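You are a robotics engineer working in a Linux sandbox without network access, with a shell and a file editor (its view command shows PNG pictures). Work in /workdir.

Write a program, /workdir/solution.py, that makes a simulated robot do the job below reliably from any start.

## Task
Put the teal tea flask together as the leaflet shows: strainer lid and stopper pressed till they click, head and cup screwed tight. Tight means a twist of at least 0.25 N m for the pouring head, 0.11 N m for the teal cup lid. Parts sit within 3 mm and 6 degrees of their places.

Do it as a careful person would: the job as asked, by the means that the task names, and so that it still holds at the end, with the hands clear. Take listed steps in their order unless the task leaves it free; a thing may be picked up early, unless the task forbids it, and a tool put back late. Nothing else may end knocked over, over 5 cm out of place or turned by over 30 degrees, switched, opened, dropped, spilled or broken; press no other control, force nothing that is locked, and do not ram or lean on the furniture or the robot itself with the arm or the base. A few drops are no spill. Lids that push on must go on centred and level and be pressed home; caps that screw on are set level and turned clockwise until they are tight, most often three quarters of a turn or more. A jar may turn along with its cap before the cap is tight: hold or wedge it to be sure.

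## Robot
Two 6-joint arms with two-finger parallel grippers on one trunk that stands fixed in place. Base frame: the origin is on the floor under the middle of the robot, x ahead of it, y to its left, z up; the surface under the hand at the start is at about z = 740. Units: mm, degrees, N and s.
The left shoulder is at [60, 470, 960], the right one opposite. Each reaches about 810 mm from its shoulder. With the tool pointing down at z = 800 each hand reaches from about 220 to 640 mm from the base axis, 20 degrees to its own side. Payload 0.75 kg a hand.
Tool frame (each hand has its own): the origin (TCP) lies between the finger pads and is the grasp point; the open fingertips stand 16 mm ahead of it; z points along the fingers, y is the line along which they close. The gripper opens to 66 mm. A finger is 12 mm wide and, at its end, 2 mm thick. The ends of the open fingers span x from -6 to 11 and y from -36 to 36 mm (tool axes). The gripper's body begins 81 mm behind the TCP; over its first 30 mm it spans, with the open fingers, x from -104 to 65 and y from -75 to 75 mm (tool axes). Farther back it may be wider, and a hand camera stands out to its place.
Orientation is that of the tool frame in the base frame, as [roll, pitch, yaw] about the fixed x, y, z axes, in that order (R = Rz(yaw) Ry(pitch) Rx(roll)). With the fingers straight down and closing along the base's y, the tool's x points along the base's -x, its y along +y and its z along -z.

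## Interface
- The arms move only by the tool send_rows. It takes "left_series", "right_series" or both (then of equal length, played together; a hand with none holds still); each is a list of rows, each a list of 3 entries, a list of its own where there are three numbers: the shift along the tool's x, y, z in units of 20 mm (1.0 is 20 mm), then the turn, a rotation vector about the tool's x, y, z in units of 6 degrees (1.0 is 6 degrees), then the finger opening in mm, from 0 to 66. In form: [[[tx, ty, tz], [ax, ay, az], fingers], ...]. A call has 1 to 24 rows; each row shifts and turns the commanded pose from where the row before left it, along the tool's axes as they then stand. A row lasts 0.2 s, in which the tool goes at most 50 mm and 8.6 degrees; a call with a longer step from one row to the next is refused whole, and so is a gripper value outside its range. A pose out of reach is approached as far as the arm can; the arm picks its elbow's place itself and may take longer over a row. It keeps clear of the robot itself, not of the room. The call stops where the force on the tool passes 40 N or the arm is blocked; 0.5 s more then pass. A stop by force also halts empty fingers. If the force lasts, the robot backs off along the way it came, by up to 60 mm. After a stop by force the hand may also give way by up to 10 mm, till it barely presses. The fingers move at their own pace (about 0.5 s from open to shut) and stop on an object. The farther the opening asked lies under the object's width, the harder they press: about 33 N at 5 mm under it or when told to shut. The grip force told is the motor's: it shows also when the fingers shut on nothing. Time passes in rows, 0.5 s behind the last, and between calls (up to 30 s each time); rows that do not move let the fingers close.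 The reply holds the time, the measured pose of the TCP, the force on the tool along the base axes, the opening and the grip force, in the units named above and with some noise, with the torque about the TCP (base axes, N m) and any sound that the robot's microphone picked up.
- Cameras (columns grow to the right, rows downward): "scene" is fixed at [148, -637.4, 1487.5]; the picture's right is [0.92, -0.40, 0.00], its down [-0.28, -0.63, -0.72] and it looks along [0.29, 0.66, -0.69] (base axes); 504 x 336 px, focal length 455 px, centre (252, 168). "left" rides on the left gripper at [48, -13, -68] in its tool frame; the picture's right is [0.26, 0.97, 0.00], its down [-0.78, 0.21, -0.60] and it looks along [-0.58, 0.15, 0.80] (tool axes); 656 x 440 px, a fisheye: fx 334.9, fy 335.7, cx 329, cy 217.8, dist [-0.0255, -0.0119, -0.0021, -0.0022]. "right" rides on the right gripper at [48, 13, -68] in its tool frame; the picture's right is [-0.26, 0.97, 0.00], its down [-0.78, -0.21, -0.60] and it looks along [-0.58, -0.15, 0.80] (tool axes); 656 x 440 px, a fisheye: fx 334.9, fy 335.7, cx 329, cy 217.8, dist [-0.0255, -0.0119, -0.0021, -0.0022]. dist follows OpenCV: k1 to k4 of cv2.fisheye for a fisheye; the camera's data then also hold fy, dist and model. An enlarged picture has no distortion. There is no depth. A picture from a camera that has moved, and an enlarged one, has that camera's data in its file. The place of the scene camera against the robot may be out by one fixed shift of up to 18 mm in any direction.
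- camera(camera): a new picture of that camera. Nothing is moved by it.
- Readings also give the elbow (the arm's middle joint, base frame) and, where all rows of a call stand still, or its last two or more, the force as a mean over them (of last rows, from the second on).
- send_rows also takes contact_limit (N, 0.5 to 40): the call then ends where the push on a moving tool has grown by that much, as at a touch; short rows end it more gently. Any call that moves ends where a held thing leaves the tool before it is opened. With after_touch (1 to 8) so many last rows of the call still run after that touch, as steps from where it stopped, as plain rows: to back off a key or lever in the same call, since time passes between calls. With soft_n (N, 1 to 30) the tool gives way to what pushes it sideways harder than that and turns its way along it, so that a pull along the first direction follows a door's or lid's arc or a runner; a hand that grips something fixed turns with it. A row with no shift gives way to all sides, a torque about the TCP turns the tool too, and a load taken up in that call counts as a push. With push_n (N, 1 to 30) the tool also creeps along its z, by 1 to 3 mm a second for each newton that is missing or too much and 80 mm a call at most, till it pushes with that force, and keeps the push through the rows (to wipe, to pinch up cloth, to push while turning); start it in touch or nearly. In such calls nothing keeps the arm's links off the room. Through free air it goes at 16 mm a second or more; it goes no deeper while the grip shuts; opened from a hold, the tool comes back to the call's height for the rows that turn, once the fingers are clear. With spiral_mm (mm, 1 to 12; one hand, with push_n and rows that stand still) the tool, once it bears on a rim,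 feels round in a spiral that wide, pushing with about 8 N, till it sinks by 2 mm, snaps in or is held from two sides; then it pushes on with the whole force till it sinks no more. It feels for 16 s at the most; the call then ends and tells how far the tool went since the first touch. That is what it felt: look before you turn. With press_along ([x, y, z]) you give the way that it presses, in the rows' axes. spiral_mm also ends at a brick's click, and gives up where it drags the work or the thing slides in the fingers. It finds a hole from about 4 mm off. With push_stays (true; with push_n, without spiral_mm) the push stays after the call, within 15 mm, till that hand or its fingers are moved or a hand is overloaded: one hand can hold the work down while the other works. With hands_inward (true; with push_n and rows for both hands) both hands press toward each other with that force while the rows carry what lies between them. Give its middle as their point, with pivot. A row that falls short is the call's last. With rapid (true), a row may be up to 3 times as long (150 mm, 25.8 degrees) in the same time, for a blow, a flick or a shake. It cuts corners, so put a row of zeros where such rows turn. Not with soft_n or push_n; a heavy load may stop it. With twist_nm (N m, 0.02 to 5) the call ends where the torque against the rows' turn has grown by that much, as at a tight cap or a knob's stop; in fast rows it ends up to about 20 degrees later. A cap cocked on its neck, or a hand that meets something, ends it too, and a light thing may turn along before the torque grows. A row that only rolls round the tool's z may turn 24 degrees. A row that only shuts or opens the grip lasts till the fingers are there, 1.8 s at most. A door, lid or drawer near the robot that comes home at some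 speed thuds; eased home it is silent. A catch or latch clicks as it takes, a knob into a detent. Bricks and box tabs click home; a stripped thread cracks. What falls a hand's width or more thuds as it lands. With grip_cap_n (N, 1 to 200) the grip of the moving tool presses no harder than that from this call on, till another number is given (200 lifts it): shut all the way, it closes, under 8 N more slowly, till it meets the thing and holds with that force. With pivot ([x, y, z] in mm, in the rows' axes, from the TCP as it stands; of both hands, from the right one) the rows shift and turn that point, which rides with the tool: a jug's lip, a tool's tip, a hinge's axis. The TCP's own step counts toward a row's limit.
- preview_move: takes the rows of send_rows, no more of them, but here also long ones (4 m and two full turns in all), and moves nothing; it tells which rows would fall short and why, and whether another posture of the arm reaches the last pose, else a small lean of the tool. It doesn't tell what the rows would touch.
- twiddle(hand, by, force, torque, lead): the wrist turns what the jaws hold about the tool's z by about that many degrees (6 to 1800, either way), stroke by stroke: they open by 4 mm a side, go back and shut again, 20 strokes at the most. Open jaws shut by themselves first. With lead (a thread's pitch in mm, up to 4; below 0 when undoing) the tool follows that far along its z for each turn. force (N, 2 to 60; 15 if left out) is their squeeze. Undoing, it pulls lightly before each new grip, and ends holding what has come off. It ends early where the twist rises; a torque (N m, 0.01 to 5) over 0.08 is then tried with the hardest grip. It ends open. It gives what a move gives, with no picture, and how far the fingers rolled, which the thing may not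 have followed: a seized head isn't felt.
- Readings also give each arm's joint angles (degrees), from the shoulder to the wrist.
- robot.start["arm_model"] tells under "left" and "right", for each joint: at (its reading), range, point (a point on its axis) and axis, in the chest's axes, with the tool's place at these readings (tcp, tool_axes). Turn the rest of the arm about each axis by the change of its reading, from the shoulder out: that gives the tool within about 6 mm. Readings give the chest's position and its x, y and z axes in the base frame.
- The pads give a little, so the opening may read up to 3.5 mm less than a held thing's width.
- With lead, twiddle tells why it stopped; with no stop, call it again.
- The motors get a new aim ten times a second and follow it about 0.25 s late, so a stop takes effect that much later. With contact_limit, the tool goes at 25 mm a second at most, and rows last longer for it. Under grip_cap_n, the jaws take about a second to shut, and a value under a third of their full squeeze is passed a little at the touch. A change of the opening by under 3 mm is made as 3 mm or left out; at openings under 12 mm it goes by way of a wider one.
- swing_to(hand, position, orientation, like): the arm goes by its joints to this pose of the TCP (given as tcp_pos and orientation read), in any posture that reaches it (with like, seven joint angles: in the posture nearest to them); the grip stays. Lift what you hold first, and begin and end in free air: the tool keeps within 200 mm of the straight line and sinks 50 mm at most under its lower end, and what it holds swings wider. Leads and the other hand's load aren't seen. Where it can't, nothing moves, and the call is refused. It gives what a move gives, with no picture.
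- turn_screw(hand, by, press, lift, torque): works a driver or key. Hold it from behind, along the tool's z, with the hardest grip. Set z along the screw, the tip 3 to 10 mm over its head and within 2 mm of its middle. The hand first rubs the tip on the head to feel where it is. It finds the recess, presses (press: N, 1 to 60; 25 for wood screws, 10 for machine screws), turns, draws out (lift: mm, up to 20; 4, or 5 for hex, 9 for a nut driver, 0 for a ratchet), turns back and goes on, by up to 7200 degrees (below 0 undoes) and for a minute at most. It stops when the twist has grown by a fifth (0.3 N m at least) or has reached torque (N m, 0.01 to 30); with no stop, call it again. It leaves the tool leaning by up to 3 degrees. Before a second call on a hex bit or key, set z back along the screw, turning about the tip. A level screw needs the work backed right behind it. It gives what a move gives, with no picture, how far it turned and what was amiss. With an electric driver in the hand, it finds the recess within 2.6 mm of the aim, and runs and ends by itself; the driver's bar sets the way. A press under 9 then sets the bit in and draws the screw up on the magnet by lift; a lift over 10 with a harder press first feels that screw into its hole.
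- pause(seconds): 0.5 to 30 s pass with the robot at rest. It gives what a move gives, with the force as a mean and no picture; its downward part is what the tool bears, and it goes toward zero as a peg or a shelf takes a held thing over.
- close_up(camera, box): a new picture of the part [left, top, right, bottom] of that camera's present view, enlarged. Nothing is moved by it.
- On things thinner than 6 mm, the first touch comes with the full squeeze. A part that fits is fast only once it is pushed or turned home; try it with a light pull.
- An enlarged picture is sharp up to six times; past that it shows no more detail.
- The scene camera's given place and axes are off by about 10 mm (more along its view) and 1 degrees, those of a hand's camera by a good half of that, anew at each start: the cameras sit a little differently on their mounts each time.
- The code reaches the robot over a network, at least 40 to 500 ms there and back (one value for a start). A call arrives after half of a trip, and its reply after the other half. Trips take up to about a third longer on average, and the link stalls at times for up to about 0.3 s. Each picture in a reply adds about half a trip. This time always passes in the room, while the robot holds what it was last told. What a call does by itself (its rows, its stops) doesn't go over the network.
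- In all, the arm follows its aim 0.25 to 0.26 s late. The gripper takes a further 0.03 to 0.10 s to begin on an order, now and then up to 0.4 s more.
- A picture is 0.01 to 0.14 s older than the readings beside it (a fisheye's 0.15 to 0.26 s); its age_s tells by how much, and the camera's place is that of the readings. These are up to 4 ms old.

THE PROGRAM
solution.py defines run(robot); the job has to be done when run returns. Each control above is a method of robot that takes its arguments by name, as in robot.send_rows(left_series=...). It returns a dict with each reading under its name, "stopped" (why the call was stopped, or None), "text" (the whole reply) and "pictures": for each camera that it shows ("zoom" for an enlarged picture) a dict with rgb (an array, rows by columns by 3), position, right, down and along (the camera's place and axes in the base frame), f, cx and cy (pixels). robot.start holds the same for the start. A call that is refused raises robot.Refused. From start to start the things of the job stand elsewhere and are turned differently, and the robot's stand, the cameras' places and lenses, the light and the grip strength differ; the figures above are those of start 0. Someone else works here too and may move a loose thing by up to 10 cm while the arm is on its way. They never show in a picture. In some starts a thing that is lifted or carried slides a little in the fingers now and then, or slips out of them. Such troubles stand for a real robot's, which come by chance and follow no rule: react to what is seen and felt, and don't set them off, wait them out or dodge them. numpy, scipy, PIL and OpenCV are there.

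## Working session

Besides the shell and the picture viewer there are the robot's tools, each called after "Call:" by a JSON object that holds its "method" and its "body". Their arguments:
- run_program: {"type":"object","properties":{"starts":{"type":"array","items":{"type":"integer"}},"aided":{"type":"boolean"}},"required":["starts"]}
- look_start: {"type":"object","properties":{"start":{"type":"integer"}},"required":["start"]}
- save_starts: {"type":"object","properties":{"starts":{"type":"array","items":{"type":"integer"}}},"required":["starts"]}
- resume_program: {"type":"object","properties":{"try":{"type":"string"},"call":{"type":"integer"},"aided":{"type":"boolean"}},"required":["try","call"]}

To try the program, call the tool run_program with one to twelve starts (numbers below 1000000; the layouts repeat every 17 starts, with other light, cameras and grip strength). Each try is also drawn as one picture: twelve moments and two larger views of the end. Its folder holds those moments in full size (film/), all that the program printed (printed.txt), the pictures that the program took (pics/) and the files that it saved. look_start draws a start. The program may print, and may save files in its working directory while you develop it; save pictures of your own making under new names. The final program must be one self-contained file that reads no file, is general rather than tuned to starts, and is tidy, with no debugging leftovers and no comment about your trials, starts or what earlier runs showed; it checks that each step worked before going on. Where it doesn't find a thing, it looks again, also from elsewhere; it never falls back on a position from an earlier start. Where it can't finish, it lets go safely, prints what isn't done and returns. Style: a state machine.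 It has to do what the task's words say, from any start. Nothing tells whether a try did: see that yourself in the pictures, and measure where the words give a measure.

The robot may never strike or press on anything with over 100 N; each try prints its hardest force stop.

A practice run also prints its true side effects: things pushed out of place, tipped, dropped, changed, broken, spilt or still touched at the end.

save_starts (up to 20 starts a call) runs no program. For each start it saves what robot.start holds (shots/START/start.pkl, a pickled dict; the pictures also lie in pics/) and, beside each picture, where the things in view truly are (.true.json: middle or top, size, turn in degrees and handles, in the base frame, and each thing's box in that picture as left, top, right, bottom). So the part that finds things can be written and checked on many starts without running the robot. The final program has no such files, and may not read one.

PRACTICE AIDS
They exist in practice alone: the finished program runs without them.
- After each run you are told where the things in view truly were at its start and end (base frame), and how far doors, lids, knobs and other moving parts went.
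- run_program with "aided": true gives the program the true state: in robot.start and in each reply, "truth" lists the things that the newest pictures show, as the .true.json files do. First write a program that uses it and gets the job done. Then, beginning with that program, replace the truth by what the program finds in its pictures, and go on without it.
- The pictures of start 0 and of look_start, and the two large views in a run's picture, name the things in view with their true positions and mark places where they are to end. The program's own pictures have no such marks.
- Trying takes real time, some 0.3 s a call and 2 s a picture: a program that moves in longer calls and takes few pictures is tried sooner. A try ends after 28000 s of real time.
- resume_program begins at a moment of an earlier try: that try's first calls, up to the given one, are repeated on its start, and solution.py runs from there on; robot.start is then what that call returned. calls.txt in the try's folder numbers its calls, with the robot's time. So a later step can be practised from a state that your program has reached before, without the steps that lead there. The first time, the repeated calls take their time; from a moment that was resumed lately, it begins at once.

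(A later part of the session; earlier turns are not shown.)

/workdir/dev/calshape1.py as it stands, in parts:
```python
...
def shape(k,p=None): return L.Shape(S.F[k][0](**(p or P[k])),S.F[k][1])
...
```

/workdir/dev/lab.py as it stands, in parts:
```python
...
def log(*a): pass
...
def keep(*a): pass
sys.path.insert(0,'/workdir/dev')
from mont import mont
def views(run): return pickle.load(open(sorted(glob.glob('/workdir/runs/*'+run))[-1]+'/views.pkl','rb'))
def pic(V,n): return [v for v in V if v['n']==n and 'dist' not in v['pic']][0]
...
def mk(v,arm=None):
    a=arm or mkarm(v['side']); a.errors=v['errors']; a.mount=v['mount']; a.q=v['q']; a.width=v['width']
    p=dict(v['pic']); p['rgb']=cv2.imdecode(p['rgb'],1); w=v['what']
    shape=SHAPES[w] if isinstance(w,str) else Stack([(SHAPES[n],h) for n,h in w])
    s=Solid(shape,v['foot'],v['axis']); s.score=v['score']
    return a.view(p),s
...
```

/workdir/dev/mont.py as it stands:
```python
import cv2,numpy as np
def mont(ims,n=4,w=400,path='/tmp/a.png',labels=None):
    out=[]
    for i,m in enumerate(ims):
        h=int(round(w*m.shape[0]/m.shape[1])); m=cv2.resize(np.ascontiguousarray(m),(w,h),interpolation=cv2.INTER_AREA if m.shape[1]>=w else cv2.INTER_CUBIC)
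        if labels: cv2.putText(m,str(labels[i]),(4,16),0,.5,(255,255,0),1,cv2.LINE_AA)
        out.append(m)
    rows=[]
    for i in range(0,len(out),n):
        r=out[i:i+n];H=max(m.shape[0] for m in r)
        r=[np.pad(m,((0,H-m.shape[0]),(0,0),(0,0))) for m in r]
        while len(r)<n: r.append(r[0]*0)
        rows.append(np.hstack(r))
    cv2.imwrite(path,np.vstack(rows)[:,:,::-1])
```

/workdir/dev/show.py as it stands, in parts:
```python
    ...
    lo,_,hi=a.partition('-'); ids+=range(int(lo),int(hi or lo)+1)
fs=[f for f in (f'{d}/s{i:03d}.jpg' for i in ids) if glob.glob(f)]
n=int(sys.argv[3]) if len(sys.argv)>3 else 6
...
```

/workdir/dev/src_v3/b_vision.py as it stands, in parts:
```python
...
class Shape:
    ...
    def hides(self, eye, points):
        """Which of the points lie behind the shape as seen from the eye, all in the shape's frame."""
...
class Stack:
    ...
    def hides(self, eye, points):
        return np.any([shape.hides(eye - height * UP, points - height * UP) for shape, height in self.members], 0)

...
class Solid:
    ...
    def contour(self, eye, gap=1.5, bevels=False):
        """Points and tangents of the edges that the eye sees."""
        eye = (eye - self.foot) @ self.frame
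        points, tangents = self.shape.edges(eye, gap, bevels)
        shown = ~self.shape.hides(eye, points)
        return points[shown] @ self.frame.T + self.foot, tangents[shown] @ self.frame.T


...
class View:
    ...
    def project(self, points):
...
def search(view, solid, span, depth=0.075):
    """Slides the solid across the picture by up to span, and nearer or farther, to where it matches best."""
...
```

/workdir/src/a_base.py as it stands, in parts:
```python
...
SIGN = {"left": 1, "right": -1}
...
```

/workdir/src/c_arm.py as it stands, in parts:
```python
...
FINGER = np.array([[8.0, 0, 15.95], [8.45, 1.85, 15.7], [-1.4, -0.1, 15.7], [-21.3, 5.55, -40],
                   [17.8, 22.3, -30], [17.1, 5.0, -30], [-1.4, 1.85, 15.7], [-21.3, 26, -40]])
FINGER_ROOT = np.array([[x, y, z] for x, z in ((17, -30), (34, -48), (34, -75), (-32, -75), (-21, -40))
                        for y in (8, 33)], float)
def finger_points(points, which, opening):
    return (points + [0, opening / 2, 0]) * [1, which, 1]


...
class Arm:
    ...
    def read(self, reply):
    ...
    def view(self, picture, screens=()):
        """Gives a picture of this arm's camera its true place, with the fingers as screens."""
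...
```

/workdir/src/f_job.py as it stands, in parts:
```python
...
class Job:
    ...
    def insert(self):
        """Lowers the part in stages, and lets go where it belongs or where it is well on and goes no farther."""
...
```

Call:
{"method": "run_program", "body": {"starts": [1,2,4,5,6,7,8,9,10,11,13,3]}}

```text
start 1: the program ran to its end; ended at 959 s after 524 calls; force stops 0; side effects: none; picture: runs/025_start1/film.png
truly, at the start (base frame, mm): teal flask body middle [510.0, 53.0, 802.0], turned -151.0 degrees; grip sleeve middle [674.0, 278.0, 765.0], turned -86.0 degrees; orange seal middle [397.0, 184.0, 754.0], turned -80.0 degrees; carry ring middle [379.0, 282.0, 755.0], turned 100.0 degrees; leaf basket middle [312.0, 57.0, 770.0], turned -158.0 degrees; strainer lid middle [512.0, 210.0, 750.0], turned 61.0 degrees; pouring head middle [373.0, -350.0, 764.0], turned 13.0 degrees; red stopper middle [595.0, 52.0, 749.0], turned -175.0 degrees; teal cup lid middle [440.0, -73.0, 765.0], turned -167.0 degrees; ring rest middle [387.0, 238.0, 746.0], turned -80.0 degrees
truly, at the end (base frame, mm): teal flask body middle [282.0, -41.0, 802.0], turned 173.0 degrees; grip sleeve middle [283.0, -41.0, 775.0], turned -153.0 degrees; orange seal middle [283.0, -41.0, 842.0], turned -131.0 degrees; carry ring middle [289.0, -28.0, 847.0], turned 67.0 degrees; strainer lid middle [282.0, -41.0, 879.0], turned 64.0 degrees; pouring head middle [282.0, -41.0, 874.0], turned 22.0 degrees; red stopper middle [282.0, -41.0, 902.0], turned 136.0 degrees; teal cup lid middle [282.0, -41.0, 892.0], turned -10.0 degrees; ring rest middle [387.0, 238.0, 746.0], turned -80.0 degrees
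The flask is put together.

start 2: the program ran to its end; ended at 787 s after 496 calls; force stops 0; side effects: none; picture: runs/025_start2/film.png
truly, at the start (base frame, mm): teal flask body middle [510.0, 61.0, 802.0], turned -147.0 degrees; grip sleeve middle [322.0, 182.0, 765.0], turned 143.0 degrees; orange seal middle [438.0, 259.0, 754.0], turned -117.0 degrees; carry ring middle [483.0, 348.0, 755.0], turned 63.0 degrees; leaf basket middle [322.0, 11.0, 770.0], turned 3.0 degrees; strainer lid middle [540.0, 177.0, 750.0], turned -4.0 degrees; pouring head middle [458.0, -31.0, 764.0], turned 18.0 degrees; red stopper middle [365.0, -222.0, 749.0], turned 147.0 degrees; teal cup lid middle [531.0, -253.0, 765.0], turned -44.0 degrees; ring rest middle [463.0, 308.0, 746.0], turned -117.0 degrees
truly, at the end (base frame, mm): teal flask body middle [282.0, -84.0, 802.0], turned -174.0 degrees; grip sleeve middle [282.0, -84.0, 775.0], turned 127.0 degrees; orange seal middle [281.0, -84.0, 842.0], turned -144.0 degrees; carry ring middle [288.0, -97.0, 847.0], turned -68.0 degrees; strainer lid middle [282.0, -84.0, 879.0], turned -60.0 degrees; pouring head middle [282.0, -84.0, 874.0], turned 32.0 degrees; teal cup lid middle [282.0, -84.0, 892.0], turned 109.0 degrees; ring rest middle [463.0, 308.0, 746.0], turned -117.0 degrees
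The flask is put together.

start 4: the program ran to its end; ended at 782 s after 512 calls; force stops 0; side effects: none; picture: runs/025_start4/film.png
truly, at the start (base frame, mm): teal flask body middle [322.0, 65.0, 802.0], turned -32.0 degrees; grip sleeve middle [441.0, 128.0, 765.0], turned 5.0 degrees; orange seal middle [478.0, 230.0, 754.0], turned -89.0 degrees; carry ring middle [477.0, 330.0, 755.0], turned 91.0 degrees; leaf basket middle [563.0, 31.0, 770.0], turned -64.0 degrees; strainer lid middle [358.0, 439.0, 750.0], turned -22.0 degrees; pouring head middle [378.0, -49.0, 764.0], turned -18.0 degrees; red stopper middle [558.0, -73.0, 749.0], turned 132.0 degrees; teal cup lid middle [459.0, -284.0, 765.0], turned -71.0 degrees; ring rest middle [478.0, 285.0, 746.0], turned -89.0 degrees
truly, at the end (base frame, mm): teal flask body middle [280.0, 62.0, 802.0], turned -47.0 degrees; grip sleeve middle [280.0, 62.0, 775.0], turned -29.0 degrees; orange seal middle [280.0, 63.0, 842.0], turned -139.0 degrees; carry ring middle [281.0, 77.0, 847.0], turned 87.0 degrees; leaf basket middle [281.0, 63.0, 844.0], turned -98.0 degrees; pouring head middle [280.0, 62.0, 874.0], turned -42.0 degrees; red stopper middle [280.0, 62.0, 902.0], turned 141.0 degrees; teal cup lid middle [280.0, 62.0, 892.0], turned 125.0 degrees; ring rest middle [478.0, 285.0, 746.0], turned -89.0 degrees
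The flask is put together.

start 5: the program ran to its end; ended at 836 s after 504 calls; force stops 0; side effects: none; picture: runs/025_start5/film.png
truly, at the start (base frame, mm): teal flask body middle [528.0, -294.0, 802.0], turned 85.0 degrees; grip sleeve middle [431.0, -78.0, 765.0], turned 158.0 degrees; orange seal middle [339.0, 118.0, 754.0], turned -81.0 degrees; carry ring middle [323.0, 217.0, 755.0], turned 99.0 degrees; leaf basket middle [566.0, -179.0, 770.0], turned -111.0 degrees; strainer lid middle [591.0, 164.0, 750.0], turned -112.0 degrees; pouring head middle [443.0, 76.0, 764.0], turned 31.0 degrees; red stopper middle [446.0, -270.0, 749.0], turned -58.0 degrees; teal cup lid middle [313.0, -236.0, 765.0], turned 22.0 degrees; ring rest middle [330.0, 173.0, 746.0], turned -81.0 degrees
truly, at the end (base frame, mm): teal flask body middle [273.0, 23.0, 802.0], turned 150.0 degrees; grip sleeve middle [273.0, 23.0, 775.0], turned -177.0 degrees; orange seal middle [273.0, 23.0, 842.0], turned 169.0 degrees; carry ring middle [278.0, 38.0, 847.0], turned 74.0 degrees; leaf basket middle [274.0, 23.0, 844.0], turned -55.0 degrees; strainer lid middle [274.0, 23.0, 879.0], turned -175.0 degrees; pouring head middle [273.0, 23.0, 874.0], turned 0.0 degrees; red stopper middle [273.0, 23.0, 902.0], turned -29.0 degrees; teal cup lid middle [273.0, 23.0, 892.0], turned -138.0 degrees; ring rest middle [330.0, 173.0, 746.0], turned -81.0 degrees
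The flask is put together.

start 6: the program ran to its end; ended at 929 s after 581 calls; force stops 0; side effects: none; picture: runs/025_start6/film.png
truly, at the start (base frame, mm): teal flask body middle [456.0, 87.0, 802.0], turned 6.0 degrees; grip sleeve middle [455.0, -52.0, 765.0], turned 169.0 degrees; orange seal middle [521.0, 309.0, 754.0], turned -92.0 degrees; carry ring middle [524.0, 408.0, 755.0], turned 88.0 degrees; leaf basket middle [327.0, -11.0, 770.0], turned -3.0 degrees; strainer lid middle [588.0, 111.0, 750.0], turned -174.0 degrees; pouring head middle [383.0, 191.0, 764.0], turned 151.0 degrees; red stopper middle [543.0, -41.0, 749.0], turned 9.0 degrees; teal cup lid middle [563.0, -159.0, 765.0], turned -152.0 degrees; ring rest middle [523.0, 364.0, 746.0], turned -92.0 degrees; leaflet middle [739.0, 55.0, 873.0], turned -87.0 degrees
truly, at the end (base frame, mm): teal flask body middle [287.0, 84.0, 802.0], turned -27.0 degrees; grip sleeve middle [287.0, 84.0, 775.0], turned 153.0 degrees; carry ring middle [287.0, 98.0, 847.0], turned 91.0 degrees; strainer lid middle [287.0, 84.0, 879.0], turned 113.0 degrees; pouring head middle [287.0, 84.0, 874.0], turned 41.0 degrees; red stopper middle [287.0, 84.0, 902.0], turned 48.0 degrees; teal cup lid middle [287.0, 84.0, 892.0], turned 67.0 degrees; ring rest middle [523.0, 364.0, 746.0], turned -92.0 degrees
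Trouble: a part isn't where it was last seen
The flask is put together.

start 7: the program ran to its end; ended at 619 s after 337 calls; force stops 0; side effects: none; picture: runs/025_start7/film.png
truly, at the start (base frame, mm): teal flask body middle [547.0, -208.0, 802.0], turned 63.0 degrees; grip sleeve middle [556.0, 148.0, 765.0], turned 6.0 degrees; orange seal middle [440.0, 121.0, 754.0], turned -88.0 degrees; carry ring middle [437.0, 220.0, 755.0], turned 92.0 degrees; leaf basket middle [408.0, 25.0, 770.0], turned 85.0 degrees; strainer lid middle [531.0, 14.0, 750.0], turned -149.0 degrees; pouring head middle [335.0, 146.0, 764.0], turned 107.0 degrees; red stopper middle [471.0, -63.0, 749.0], turned 100.0 degrees; teal cup lid middle [250.0, -17.0, 765.0], turned -164.0 degrees; ring rest middle [438.0, 176.0, 746.0], turned -88.0 degrees; leaflet middle [761.0, 24.0, 873.0], turned -95.0 degrees
truly, at the end (base frame, mm): teal flask body middle [339.0, -143.0, 802.0], turned 112.0 degrees; grip sleeve middle [339.0, -143.0, 775.0], turned -29.0 degrees; orange seal middle [440.0, 121.0, 754.0], turned -88.0 degrees; carry ring middle [437.0, 220.0, 755.0], turned 92.0 degrees; leaf basket middle [408.0, 25.0, 770.0], turned 85.0 degrees; strainer lid middle [531.0, 14.0, 750.0], turned -149.0 degrees; pouring head middle [335.0, 146.0, 764.0], turned 107.0 degrees; red stopper middle [471.0, -63.0, 749.0], turned 100.0 degrees; teal cup lid middle [250.0, -17.0, 765.0], turned -164.0 degrees; ring rest middle [438.0, 176.0, 746.0], turned -88.0 degrees
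Trouble: the grip sleeve isn't to be seen on the flask
Trouble: the grip sleeve isn't to be seen on the flask
Trouble: the grip sleeve isn't to be seen on the flask
Trouble: the grip sleeve isn't to be seen on the flask
Trouble: the grip sleeve isn't to be seen on the flask
Not done: grip sleeve, orange seal, carry ring, leaf basket, strainer lid, pouring head, red stopper, cup lid

start 8: the program ran to its end; ended at 978 s after 544 calls; force stops 0; side effects: none; picture: runs/025_start8/film.png
truly, at the start (base frame, mm): teal flask body middle [389.0, 59.0, 802.0], turned 66.0 degrees; grip sleeve middle [567.0, 7.0, 765.0], turned 174.0 degrees; orange seal middle [482.0, 155.0, 754.0], turned -62.0 degrees; carry ring middle [435.0, 243.0, 755.0], turned 118.0 degrees; leaf basket middle [542.0, -93.0, 770.0], turned 130.0 degrees; strainer lid middle [484.0, 10.0, 750.0], turned -62.0 degrees; pouring head middle [371.0, -206.0, 764.0], turned -165.0 degrees; red stopper middle [549.0, -381.0, 749.0], turned 58.0 degrees; teal cup lid middle [481.0, -185.0, 765.0], turned 129.0 degrees; ring rest middle [456.0, 203.0, 746.0], turned -62.0 degrees
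truly, at the end (base frame, mm): teal flask body middle [306.0, -19.0, 802.0], turned 42.0 degrees; grip sleeve middle [306.0, -20.0, 775.0], turned 115.0 degrees; orange seal middle [305.0, -19.0, 842.0], turned -106.0 degrees; carry ring middle [311.0, -5.0, 847.0], turned 71.0 degrees; pouring head middle [306.0, -19.0, 874.0], turned -168.0 degrees; teal cup lid middle [306.0, -19.0, 892.0], turned -39.0 degrees; ring rest middle [456.0, 203.0, 746.0], turned -62.0 degrees
Trouble: a part isn't where it was last seen
The flask is put together.

start 9: the program ran to its end; ended at 626 s after 336 calls; force stops 0; side effects: none; picture: runs/025_start9/film.png
truly, at the start (base frame, mm): teal flask body middle [453.0, -16.0, 802.0], turned -51.0 degrees; grip sleeve middle [306.0, 237.0, 765.0], turned -168.0 degrees; orange seal middle [525.0, 195.0, 754.0], turned -68.0 degrees; carry ring middle [488.0, 287.0, 755.0], turned 112.0 degrees; leaf basket middle [615.0, -141.0, 770.0], turned 141.0 degrees; strainer lid middle [377.0, 79.0, 750.0], turned 108.0 degrees; pouring head middle [320.0, -311.0, 764.0], turned -46.0 degrees; red stopper middle [547.0, 81.0, 749.0], turned 174.0 degrees; teal cup lid middle [332.0, 0.0, 765.0], turned -96.0 degrees; ring rest middle [505.0, 246.0, 746.0], turned -68.0 degrees
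truly, at the end (base frame, mm): teal flask body middle [458.0, -102.0, 802.0], turned -58.0 degrees; grip sleeve middle [458.0, -102.0, 775.0], turned -22.0 degrees; orange seal middle [525.0, 195.0, 754.0], turned -68.0 degrees; carry ring middle [488.0, 287.0, 755.0], turned 112.0 degrees; leaf basket middle [615.0, -141.0, 770.0], turned 141.0 degrees; strainer lid middle [377.0, 79.0, 750.0], turned 108.0 degrees; pouring head middle [320.0, -311.0, 764.0], turned -46.0 degrees; red stopper middle [547.0, 81.0, 749.0], turned 174.0 degrees; teal cup lid middle [332.0, 0.0, 765.0], turned -96.0 degrees; ring rest middle [505.0, 246.0, 746.0], turned -68.0 degrees
Trouble: the grip sleeve isn't to be seen on the flask
Trouble: the grip sleeve isn't to be seen on the flask
Trouble: the grip sleeve isn't to be seen on the flask
Trouble: the grip sleeve isn't to be seen on the flask
Trouble: the grip sleeve isn't to be seen on the flask
Not done: grip sleeve, orange seal, carry ring, leaf basket, strainer lid, pouring head, red stopper, cup lid

start 10: the program ran to its end; ended at 881 s after 571 calls; force stops 0; side effects: none; picture: runs/025_start10/film.png
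truly, at the start (base frame, mm): teal flask body middle [420.0, -101.0, 802.0], turned -138.0 degrees; grip sleeve middle [569.0, -24.0, 765.0], turned 42.0 degrees; orange seal middle [466.0, 267.0, 754.0], turned -80.0 degrees; carry ring middle [449.0, 365.0, 755.0], turned 100.0 degrees; leaf basket middle [584.0, 378.0, 770.0], turned -170.0 degrees; strainer lid middle [307.0, 215.0, 750.0], turned -9.0 degrees; pouring head middle [389.0, 4.0, 764.0], turned -106.0 degrees; red stopper middle [446.0, 167.0, 749.0], turned 178.0 degrees; teal cup lid middle [583.0, -298.0, 765.0], turned -103.0 degrees; ring rest middle [457.0, 321.0, 746.0], turned -80.0 degrees
truly, at the end (base frame, mm): teal flask body middle [279.0, -85.0, 802.0], turned -133.0 degrees; grip sleeve middle [279.0, -85.0, 775.0], turned 70.0 degrees; orange seal middle [278.0, -85.0, 842.0], turned -124.0 degrees; carry ring middle [280.0, -71.0, 847.0], turned 86.0 degrees; leaf basket middle [279.0, -86.0, 844.0], turned 127.0 degrees; strainer lid middle [279.0, -86.0, 879.0], turned -71.0 degrees; pouring head middle [279.0, -85.0, 874.0], turned -97.0 degrees; red stopper middle [279.0, -85.0, 902.0], turned 140.0 degrees; teal cup lid middle [279.0, -85.0, 892.0], turned 118.0 degrees; ring rest middle [457.0, 321.0, 746.0], turned -80.0 degrees
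Trouble: a part isn't where it was last seen
The flask is put together.

start 11: the program ran to its end; ended at 908 s after 580 calls; force stops 0; side effects: none; picture: runs/025_start11/film.png
truly, at the start (base frame, mm): teal flask body middle [481.0, 32.0, 802.0], turned 98.0 degrees; grip sleeve middle [313.0, 344.0, 765.0], turned -25.0 degrees; orange seal middle [461.0, 323.0, 754.0], turned -103.0 degrees; carry ring middle [483.0, 420.0, 755.0], turned 77.0 degrees; leaf basket middle [608.0, 109.0, 770.0], turned 99.0 degrees; strainer lid middle [319.0, 150.0, 750.0], turned -154.0 degrees; pouring head middle [297.0, -152.0, 764.0], turned 173.0 degrees; red stopper middle [367.0, -3.0, 749.0], turned -51.0 degrees; teal cup lid middle [465.0, 150.0, 765.0], turned -3.0 degrees; ring rest middle [473.0, 377.0, 746.0], turned -103.0 degrees
truly, at the end (base frame, mm): teal flask body middle [289.0, 28.0, 802.0], turned 79.0 degrees; grip sleeve middle [289.0, 29.0, 775.0], turned -61.0 degrees; carry ring middle [299.0, 19.0, 847.0], turned -43.0 degrees; leaf basket middle [288.0, 29.0, 844.0], turned 33.0 degrees; strainer lid middle [288.0, 29.0, 879.0], turned -131.0 degrees; pouring head middle [289.0, 28.0, 874.0], turned -163.0 degrees; red stopper middle [289.0, 28.0, 902.0], turned -148.0 degrees; teal cup lid middle [289.0, 28.0, 892.0], turned 140.0 degrees; ring rest middle [473.0, 378.0, 746.0], turned -103.0 degrees
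Trouble: a part isn't where it was last seen
The flask is put together.

start 13: the program ran to its end; ended at 442 s after 252 calls; force stops 0; side effects: none; picture: runs/025_start13/film.png
truly, at the start (base frame, mm): teal flask body middle [494.0, -5.0, 802.0], turned -46.0 degrees; grip sleeve middle [495.0, 222.0, 765.0], turned 126.0 degrees; orange seal middle [378.0, 139.0, 754.0], turned -76.0 degrees; carry ring middle [354.0, 236.0, 755.0], turned 104.0 degrees; leaf basket middle [523.0, -261.0, 770.0], turned -136.0 degrees; strainer lid middle [441.0, -178.0, 750.0], turned 115.0 degrees; pouring head middle [267.0, 18.0, 764.0], turned -13.0 degrees; red stopper middle [552.0, -118.0, 749.0], turned 0.0 degrees; teal cup lid middle [258.0, -245.0, 765.0], turned -11.0 degrees; ring rest middle [365.0, 192.0, 746.0], turned -76.0 degrees
truly, at the end (base frame, mm): teal flask body middle [403.0, -41.0, 802.0], turned -43.0 degrees; grip sleeve middle [402.0, -41.0, 775.0], turned 100.0 degrees; orange seal middle [378.0, 139.0, 754.0], turned -76.0 degrees; carry ring middle [354.0, 236.0, 755.0], turned 104.0 degrees; leaf basket middle [523.0, -261.0, 770.0], turned -136.0 degrees; strainer lid middle [441.0, -178.0, 750.0], turned 115.0 degrees; pouring head middle [267.0, 18.0, 764.0], turned -13.0 degrees; red stopper middle [552.0, -118.0, 749.0], turned 0.0 degrees; teal cup lid middle [258.0, -245.0, 765.0], turned -11.0 degrees; ring rest middle [365.0, 192.0, 746.0], turned -76.0 degrees
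Trouble: a part isn't where it was last seen
Trouble: a part isn't where it was last seen
Trouble: a part isn't where it was last seen
Trouble: a part isn't where it was last seen
Trouble: a part isn't where it was last seen
Not done: orange seal, carry ring, leaf basket, strainer lid, pouring head, red stopper, cup lid

start 3: the program ran to its end; ended at 916 s after 519 calls; force stops 0; side effects: none; picture: runs/025_start3/film.png
truly, at the start (base frame, mm): teal flask body middle [503.0, -98.0, 802.0], turned 137.0 degrees; grip sleeve middle [306.0, 143.0, 765.0], turned 79.0 degrees; orange seal middle [505.0, 257.0, 754.0], turned -72.0 degrees; carry ring middle [474.0, 352.0, 755.0], turned 108.0 degrees; leaf basket middle [378.0, -97.0, 770.0], turned 15.0 degrees; strainer lid middle [424.0, 143.0, 750.0], turned 48.0 degrees; pouring head middle [470.0, 34.0, 764.0], turned 165.0 degrees; red stopper middle [382.0, -12.0, 749.0], turned 107.0 degrees; teal cup lid middle [405.0, -174.0, 765.0], turned -23.0 degrees; ring rest middle [488.0, 310.0, 746.0], turned -72.0 degrees; leaflet middle [737.0, 8.0, 873.0], turned -86.0 degrees
truly, at the end (base frame, mm): teal flask body middle [279.0, 13.0, 802.0], turned 150.0 degrees; grip sleeve middle [279.0, 13.0, 775.0], turned 15.0 degrees; orange seal middle [279.0, 14.0, 842.0], turned -100.0 degrees; carry ring middle [283.0, 27.0, 847.0], turned 73.0 degrees; leaf basket middle [279.0, 14.0, 844.0], turned 12.0 degrees; pouring head middle [279.0, 13.0, 874.0], turned 125.0 degrees; teal cup lid middle [279.0, 13.0, 892.0], turned 167.0 degrees; ring rest middle [484.0, 307.0, 746.0], turned -72.0 degrees
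The flask is put together.
```

```bash
cd /workdir && cat > dev/sum.py <<'E'
import sys,glob,re
import numpy as np
for d in sorted(glob.glob('/workdir/runs/'+sys.argv[1]+'_*'),key=lambda s:int(s.split('start')[-1])):
    L=open(d+'/log.txt').read().splitlines(); out=[]; step='flask'; state=''; last=''
    for i,l in enumerate(L):
        m=re.search(r"== \['(.*)'\]",l)
        if m: step=m.group(1).split()[-1]
        m=re.search(r'-- call (\d+) (\w+)',l)
        if m: call,state=m.groups()
        m=re.search(r'\[pic (\d+)\]',l)
        if m: last=m.group(1)
        if 'TROUBLE' in l: out.append(f'T[{step}/{state}@{call} pic{last}] '+l.split('TROUBLE')[1][:34])
        m=re.search(r'held ([\d.]+) .* moved \[(.*)\]',l)
        if m:
            v=np.array(m.group(2).split(),float)
            if np.linalg.norm(v)>2.6 or float(m.group(1))<.75: out.append(f'slid[{step}/{state} pic{last}] {v.round(1)} {m.group(1)}')
        m=re.search(r'hook bend ([\d.]+)',l)
        if m: out.append('bend '+m.group(1))
        if 'HEARD' in l and 'snap' not in l: out.append(f'[{step}/{state}]'+l[8:])
        if 'STOP' in l and 'torque grew' not in l: out.append(f'[{step}/{state}]'+l[8:90])
    print(d.split('/')[-1],L[-1].split()[0]+'s',' | '.join(out[:14]))
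E
python3 dev/sum.py 025; for s in 1 2 4 5 6 8; do grep -h "over\|tighten" runs/025_start$s/log.txt | tail -14 | awk '{printf "%s/%s/%s ", $5,$(NF-3),$(NF-1)}'; echo; done; grep -A22 "tighten" runs/025_start2/log.txt | grep -v "tighten\|over" | tail -32 | head -24
```

```text
025_start1 1896s bend 0.04
025_start2 1462s bend 0.04 | slid[head/align pic40] [-1.3 -2.3 -0.3] 0.88
025_start3 1878s bend 0.15 | slid[head/align pic40] [ 0.5 -3.2 -0.8] 0.90
025_start4 1510s bend 0.03
025_start5 1639s bend 0.1 | slid[ring/align pic20] [ 0.2 -1.5  2.2] 0.91
025_start6 1833s T[sleeve/take@57 pic5]  a part isn't where it was last se | bend 0.37
025_start7 850s T[sleeve/inspect@91 pic9]  the grip sleeve isn't to be seen  | T[sleeve/inspect@151 pic10]  the grip sleeve isn't to be seen  | T[sleeve/inspect@210 pic11]  the grip sleeve isn't to be seen  | T[sleeve/inspect@269 pic12]  the grip sleeve isn't to be seen  | T[sleeve/inspect@328 pic13]  the grip sleeve isn't to be seen 
025_start8 1749s T[sleeve/take@57 pic4]  a part isn't where it was last se | bend 0.04
025_start9 857s slid[sleeve/align pic6] [-2.   1.4  1.4] 0.94 | T[sleeve/inspect@90 pic9]  the grip sleeve isn't to be seen  | T[sleeve/inspect@150 pic10]  the grip sleeve isn't to be seen  | T[sleeve/inspect@209 pic11]  the grip sleeve isn't to be seen  | T[sleeve/inspect@268 pic12]  the grip sleeve isn't to be seen  | T[sleeve/inspect@327 pic13]  the grip sleeve isn't to be seen 
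025_start10 1696s T[sleeve/take@78 pic5]  a part isn't where it was last se | bend 0.03
025_start11 1930s bend 0.09 | T[basket/take@174 pic24]  a part isn't where it was last se
025_start13 611s T[seal/take@95 pic10]  a part isn't where it was last se | T[seal/take@132 pic11]  a part isn't where it was last se | T[seal/take@169 pic12]  a part isn't where it was last se | T[seal/take@206 pic13]  a part isn't where it was last se | T[seal/take@243 pic14]  a part isn't where it was last se
0.18/-0.18/18.6 0.23/-0.17/18.6 0.23/-0.16/19.1 0.27/-0.24/18.6 0.52/-0.38/32.3 0.61/-0.55/32.8 0.66/-0.55/32.4 0.65/-0.54/32.6 0.70/-0.64/33.0 0.64/-0.55/32.8 0.18/-0.27/31.8 0.25/-0.27/30.4 0.31/-0.35/29.8 0.41/-0.42/29.0 
0.19/-0.16/18.2 0.22/-0.17/18.6 0.24/-0.12/18.4 0.25/-0.18/18.7 0.44/-0.34/32.2 0.63/-0.54/32.4 0.75/-0.56/32.4 0.77/-0.66/32.9 0.67/-0.6/33.1 0.38/-0.3/32.8 0.33/-0.22/31.0 0.39/-0.3/29.8 0.50/-0.38/29.6 0.54/-0.42/29.5 
0.24/-0.16/18.7 0.22/-0.17/18.0 0.21/-0.17/18.7 0.33/-0.25/18.1 0.51/-0.39/32.0 0.64/-0.54/32.3 0.64/-0.53/31.7 0.59/-0.47/31.7 0.49/-0.47/32.8 0.34/-0.3/32.1 0.44/-0.4/31.7 0.73/-0.62/32.5 0.80/-0.73/32.4 0.90/-0.79/32.8 
0.18/-0.18/19.5 0.23/-0.22/18.4 0.28/-0.23/18.4 0.34/-0.28/18.1 0.55/-0.44/32.5 0.48/-0.43/32.4 0.29/-0.23/30.4 0.32/-0.31/29.9 0.42/-0.32/29.3 0.53/-0.51/29.5 0.70/-0.62/30.0 0.67/-0.65/29.9 0.68/-0.63/30.1 0.67/-0.66/30.4 
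0.19/-0.24/17.9 0.20/-0.2/18.3 0.25/-0.25/18.1 0.29/-0.3/17.9 0.50/-0.43/32.3 0.45/-0.35/32.2 0.24/-0.23/32.3 0.40/-0.42/32.0 0.56/-0.51/31.9 0.66/-0.61/32.6 0.60/-0.5/32.5 0.50/-0.51/32.2 0.44/-0.42/31.5 0.37/-0.37/30.1 
0.15/-0.13/17.8 0.23/-0.17/18.0 0.30/-0.18/17.9 0.34/-0.24/18.2 0.55/-0.44/31.0 0.56/-0.46/31.0 0.47/-0.44/31.5 0.41/-0.42/31.4 0.10/-0.08/31.5 0.41/-0.37/30.8 0.54/-0.5/31.6 0.70/-0.62/31.2 0.73/-0.66/31.4 0.79/-0.71/31.9 
 985 -- call 355 align
 993       [pic 49] held 0.92
 993    held 0.92 [ 4.69  0.01 26.03] [-0. -0. -1.] 28.5 moved [-0.28 -0.6   0.11]
 994       [pic 50] 0.79
 994    note flask body score 0.79 [ 0.03 -0.07  0.54  0.32 -0.67] [282.58 -80.74 740.79] 0.33
1000       [pic 51] held 0.94
1000    held 0.94 [ 5.    0.04 25.8 ] [-0.01 -0.   -1.  ] 28.5 moved [-0.43 -0.53  0.38]
1002       settle [-0.57 -1.42 -2.19 -0.29  0.17 -0.23]
1004       settle [-0.4  -0.4  -0.42 -0.13  0.1  -0.19]
--
1360 t: 746.9
left_tcp_pos: [297.1, -67.2, 822.8]
left_orientation: [-121.4, 84.4, 148.6]
left_contact_force: [1.0, 0.2, -0.3]
left_mean force: [0.34, -0.65, -0.05]
left_torque: [-0.06, -0.01, -0.18]
left_gripper_width: 50.6
left_grasp_force: 32.6
left_joint angles: [54.9, 51.9, 0.0, 100.3, -39.5, -64.8, 22.0]
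left_elbow: [216.9, 247.0, 1098.0]
right_tcp_pos: [284.1, -88.3, 919.0]
right_orientation: [-178.2, 0.2, 131.0]
right_contact_force: [-1.0, -1.7, -1.6]
right_mean force: [-1.08, -1.58, -2.04]
```

```bash
cd /workdir && cat > dev/pick.py <<'E'
"""pick.py cols width run:ids run:ids ..."""
import sys,glob,cv2
sys.path.insert(0,'/workdir/dev')
from mont import mont
ims=[]
for a in sys.argv[3:]:
    run,ids=a.split(':'); d=sorted(glob.glob('/workdir/runs/*'+run))[-1]
    for b in ids.split(','):
        lo,_,hi=b.partition('-')
        for i in range(int(lo),int(hi or lo)+1):
            m=cv2.imread(f'{d}/s{i:03d}.jpg')
            if m is None: continue
            m=m[:,:,::-1]; S=max(m.shape[:2]); m=cv2.copyMakeBorder(m,0,S-m.shape[0],0,S-m.shape[1],cv2.BORDER_CONSTANT)
            cv2.putText(m,run,(4,S-10),0,.9,(255,255,255),2); ims.append(m)
mont(ims,int(sys.argv[1]),int(sys.argv[2]))
E
python3 dev/pick.py 4 400 025_start7:9 025_start9:9 025_start13:10,11 025_start6:4,5 025_start10:4,5; grep -h "inspect \[" runs/025_start{7,9}/log.txt | head -7; grep -h "survey {" runs/025_start13/log.txt | head -2 | cut -c1-400
```

```text
 309    inspect [ 341.   -140.49  739.33] 0.94 [ 5.51 -4.89 -7.44] tilt 2.22 0.51 False
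 443    inspect [ 342.84 -140.67  739.53] 0.93 [ 4.34 -5.47 -5.85] tilt 0.7 0.48 False
 574    inspect [ 342.76 -141.03  739.69] 0.93 [ 2.05 -2.65 -4.14] tilt 0.73 0.64 False
 708    inspect [ 343.06 -140.93  739.76] 0.94 [ 1.95 -2.59 -4.15] tilt 0.64 0.64 False
 842    inspect [ 343.39 -140.83  740.07] 0.94 [ 1.99 -2.67 -4.08] tilt 0.81 0.62 False
 291    inspect [459.25 -98.73 740.34] 0.95 [ 2.9  -2.57 -3.91] tilt 0.72 0.75 False
 431    inspect [459.29 -99.3  739.28] 0.95 [ 3.02 -2.67 -3.91] tilt 0.84 0.74 False
 109 survey {'strainer lid': (5, 442.0, -175.0), 'red stopper': (4, 553.0, -115.0), 'orange seal': (4, 380.0, 140.0), 'pouring head': (3, 268.0, 21.0), 'carry ring': (3, 360.0, 222.0), 'cup lid': (3, 259.0, -242.0), 'flask body': (2, 495.0, -3.0), 'leaf basket': (2, 523.0, -258.0), 'grip sleeve': (3, 498.0, 223.0)}
 394 survey {'red stopper': (4, 552.0, -118.0), 'strainer lid': (5, 441.0, -177.0), 'orange seal': (5, 380.0, 138.0), 'leaf basket': (3, 522.0, -260.0), 'carry ring': (3, 360.0, 221.0), 'cup lid': (2, 258.0, -244.0), 'pouring head': (2, 268.0, 19.0), 'flask body': (2, 403.0, -41.0)}
```

View /tmp/a.png

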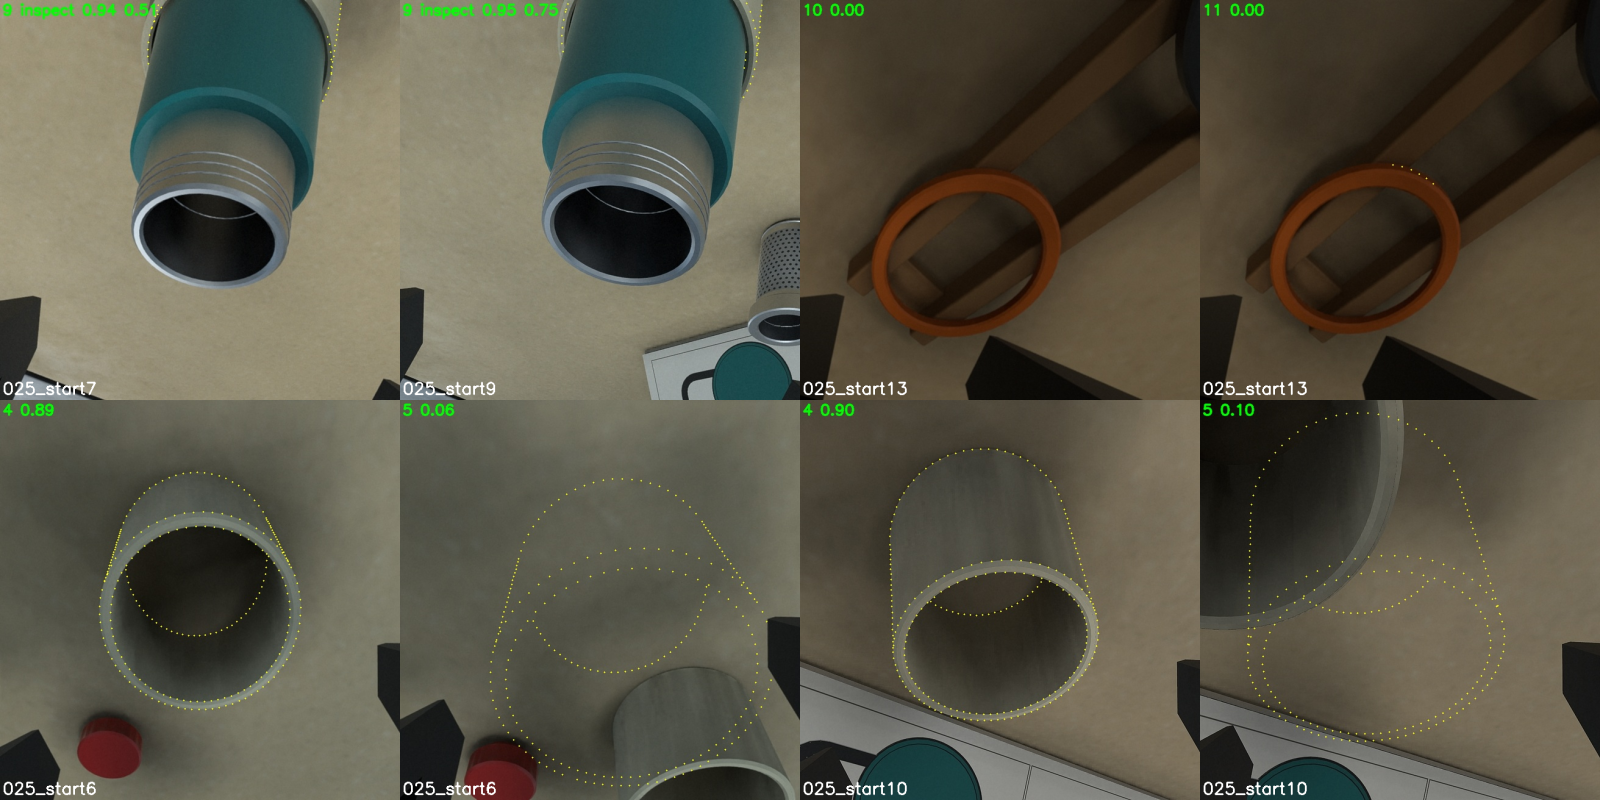

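```bash
cd /workdir && cat > /tmp/t2.py <<'E'
import sys; sys.path.insert(0,'/workdir/dev')
from lab import *
V=views('025_start13'); v=pic(V,10); view,s=mk(v); print(v['mount'],v['width'],v['side'],s.foot)
pts=s.contour(view.eye)[0]; print([sc.hides(view.eye,pts).mean() for sc in view.screens])
for k in (1,2,3,4,5,6,7,8,9,10,11,13):
    V=views(f'025_start{k}'); print(k,[[v['mount'][:3] for v in V if v['side']==sd][0] for sd in SIGN])
E
python3 /tmp/t2.py
```

```text
[-13.39  -9.67   7.2    0.    -0.     0.  ] 25.9 left [375.9  139.12 755.14]
[np.float64(0.0), np.float64(0.0), np.float64(1.0), np.float64(0.0)]
1 [array([ 2.32, -3.83,  6.76]), array([ 1.73, -3.  , -4.56])]
2 [array([ 1.58, -2.19,  4.57]), array([ 4.06, -5.75,  6.5 ])]
3 [array([-5.21,  1.99,  6.4 ]), array([ 5.3 ,  3.32, -5.19])]
4 [array([ 0.59, 11.08, -4.54]), array([ 5.01, -3.52, -1.32])]
5 [array([-4.74,  8.64,  8.54]), array([0.11, 0.64, 1.  ])]
6 [array([-9.15, -2.92,  0.59]), array([-6.39, -3.37,  6.25])]
7 [array([ 4.56, -5.23, -9.32]), array([ 4.58, -1.46, -0.06])]
8 [array([ 2.61,  1.26, -7.11]), array([-8.24, -0.14,  6.52])]
9 [array([2.06, 2.79, 1.35]), array([ 7.38,  1.78, -4.65])]
10 [array([ 4.02,  5.73, -8.29]), array([-2.68, -3.88,  0.01])]
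11 [array([ 1.77,  4.01, -3.07]), array([-6.6 , -2.14, -0.61])]
13 [array([-13.39,  -9.67,   7.2 ]), array([ 3.9 ,  0.12, -4.04])]
```

```bash
cd /workdir && cat > /tmp/t2.py <<'E'
import sys; sys.path.insert(0,'/workdir/dev')
from lab import *
ims=[]
for run,n in (('025_start13',None),('025_start4',None),('025_start6',None),('025_start4',12),('025_start6',40),('025_start8',15)):
    V=views(run); v=V[0] if n is None else pic(V,n); view,s=mk(v)
    im=np.ascontiguousarray(view.picture['rgb']).copy(); im=(255*(im/255.)**.5).astype(np.uint8)
    for piece,col in ((FINGER,(255,255,0)),(FINGER_ROOT,(0,255,255))):
        for which in (-1,1):
            P=finger_points(piece,which,v['width'])@view.R.T+view.p
            for a,b,c in ConvexHull(P).simplices:
                for i,j in ((a,b),(b,c),(a,c)):
                    pts=np.linspace(P[i],P[j],40); pts=pts[(pts-view.eye)@view.axes[2]>3]
                    for u in view.project(pts) if len(pts) else (): 
                        if abs(u).max()<3000: cv2.circle(im,(int(u[0]),int(u[1])),1,col,-1)
    S=max(im.shape[:2]); ims.append(cv2.copyMakeBorder(im,0,S-im.shape[0],0,S-im.shape[1],cv2.BORDER_CONSTANT))
mont(ims,3,480)
E
python3 /tmp/t2.py
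```

```text
(no output)
```

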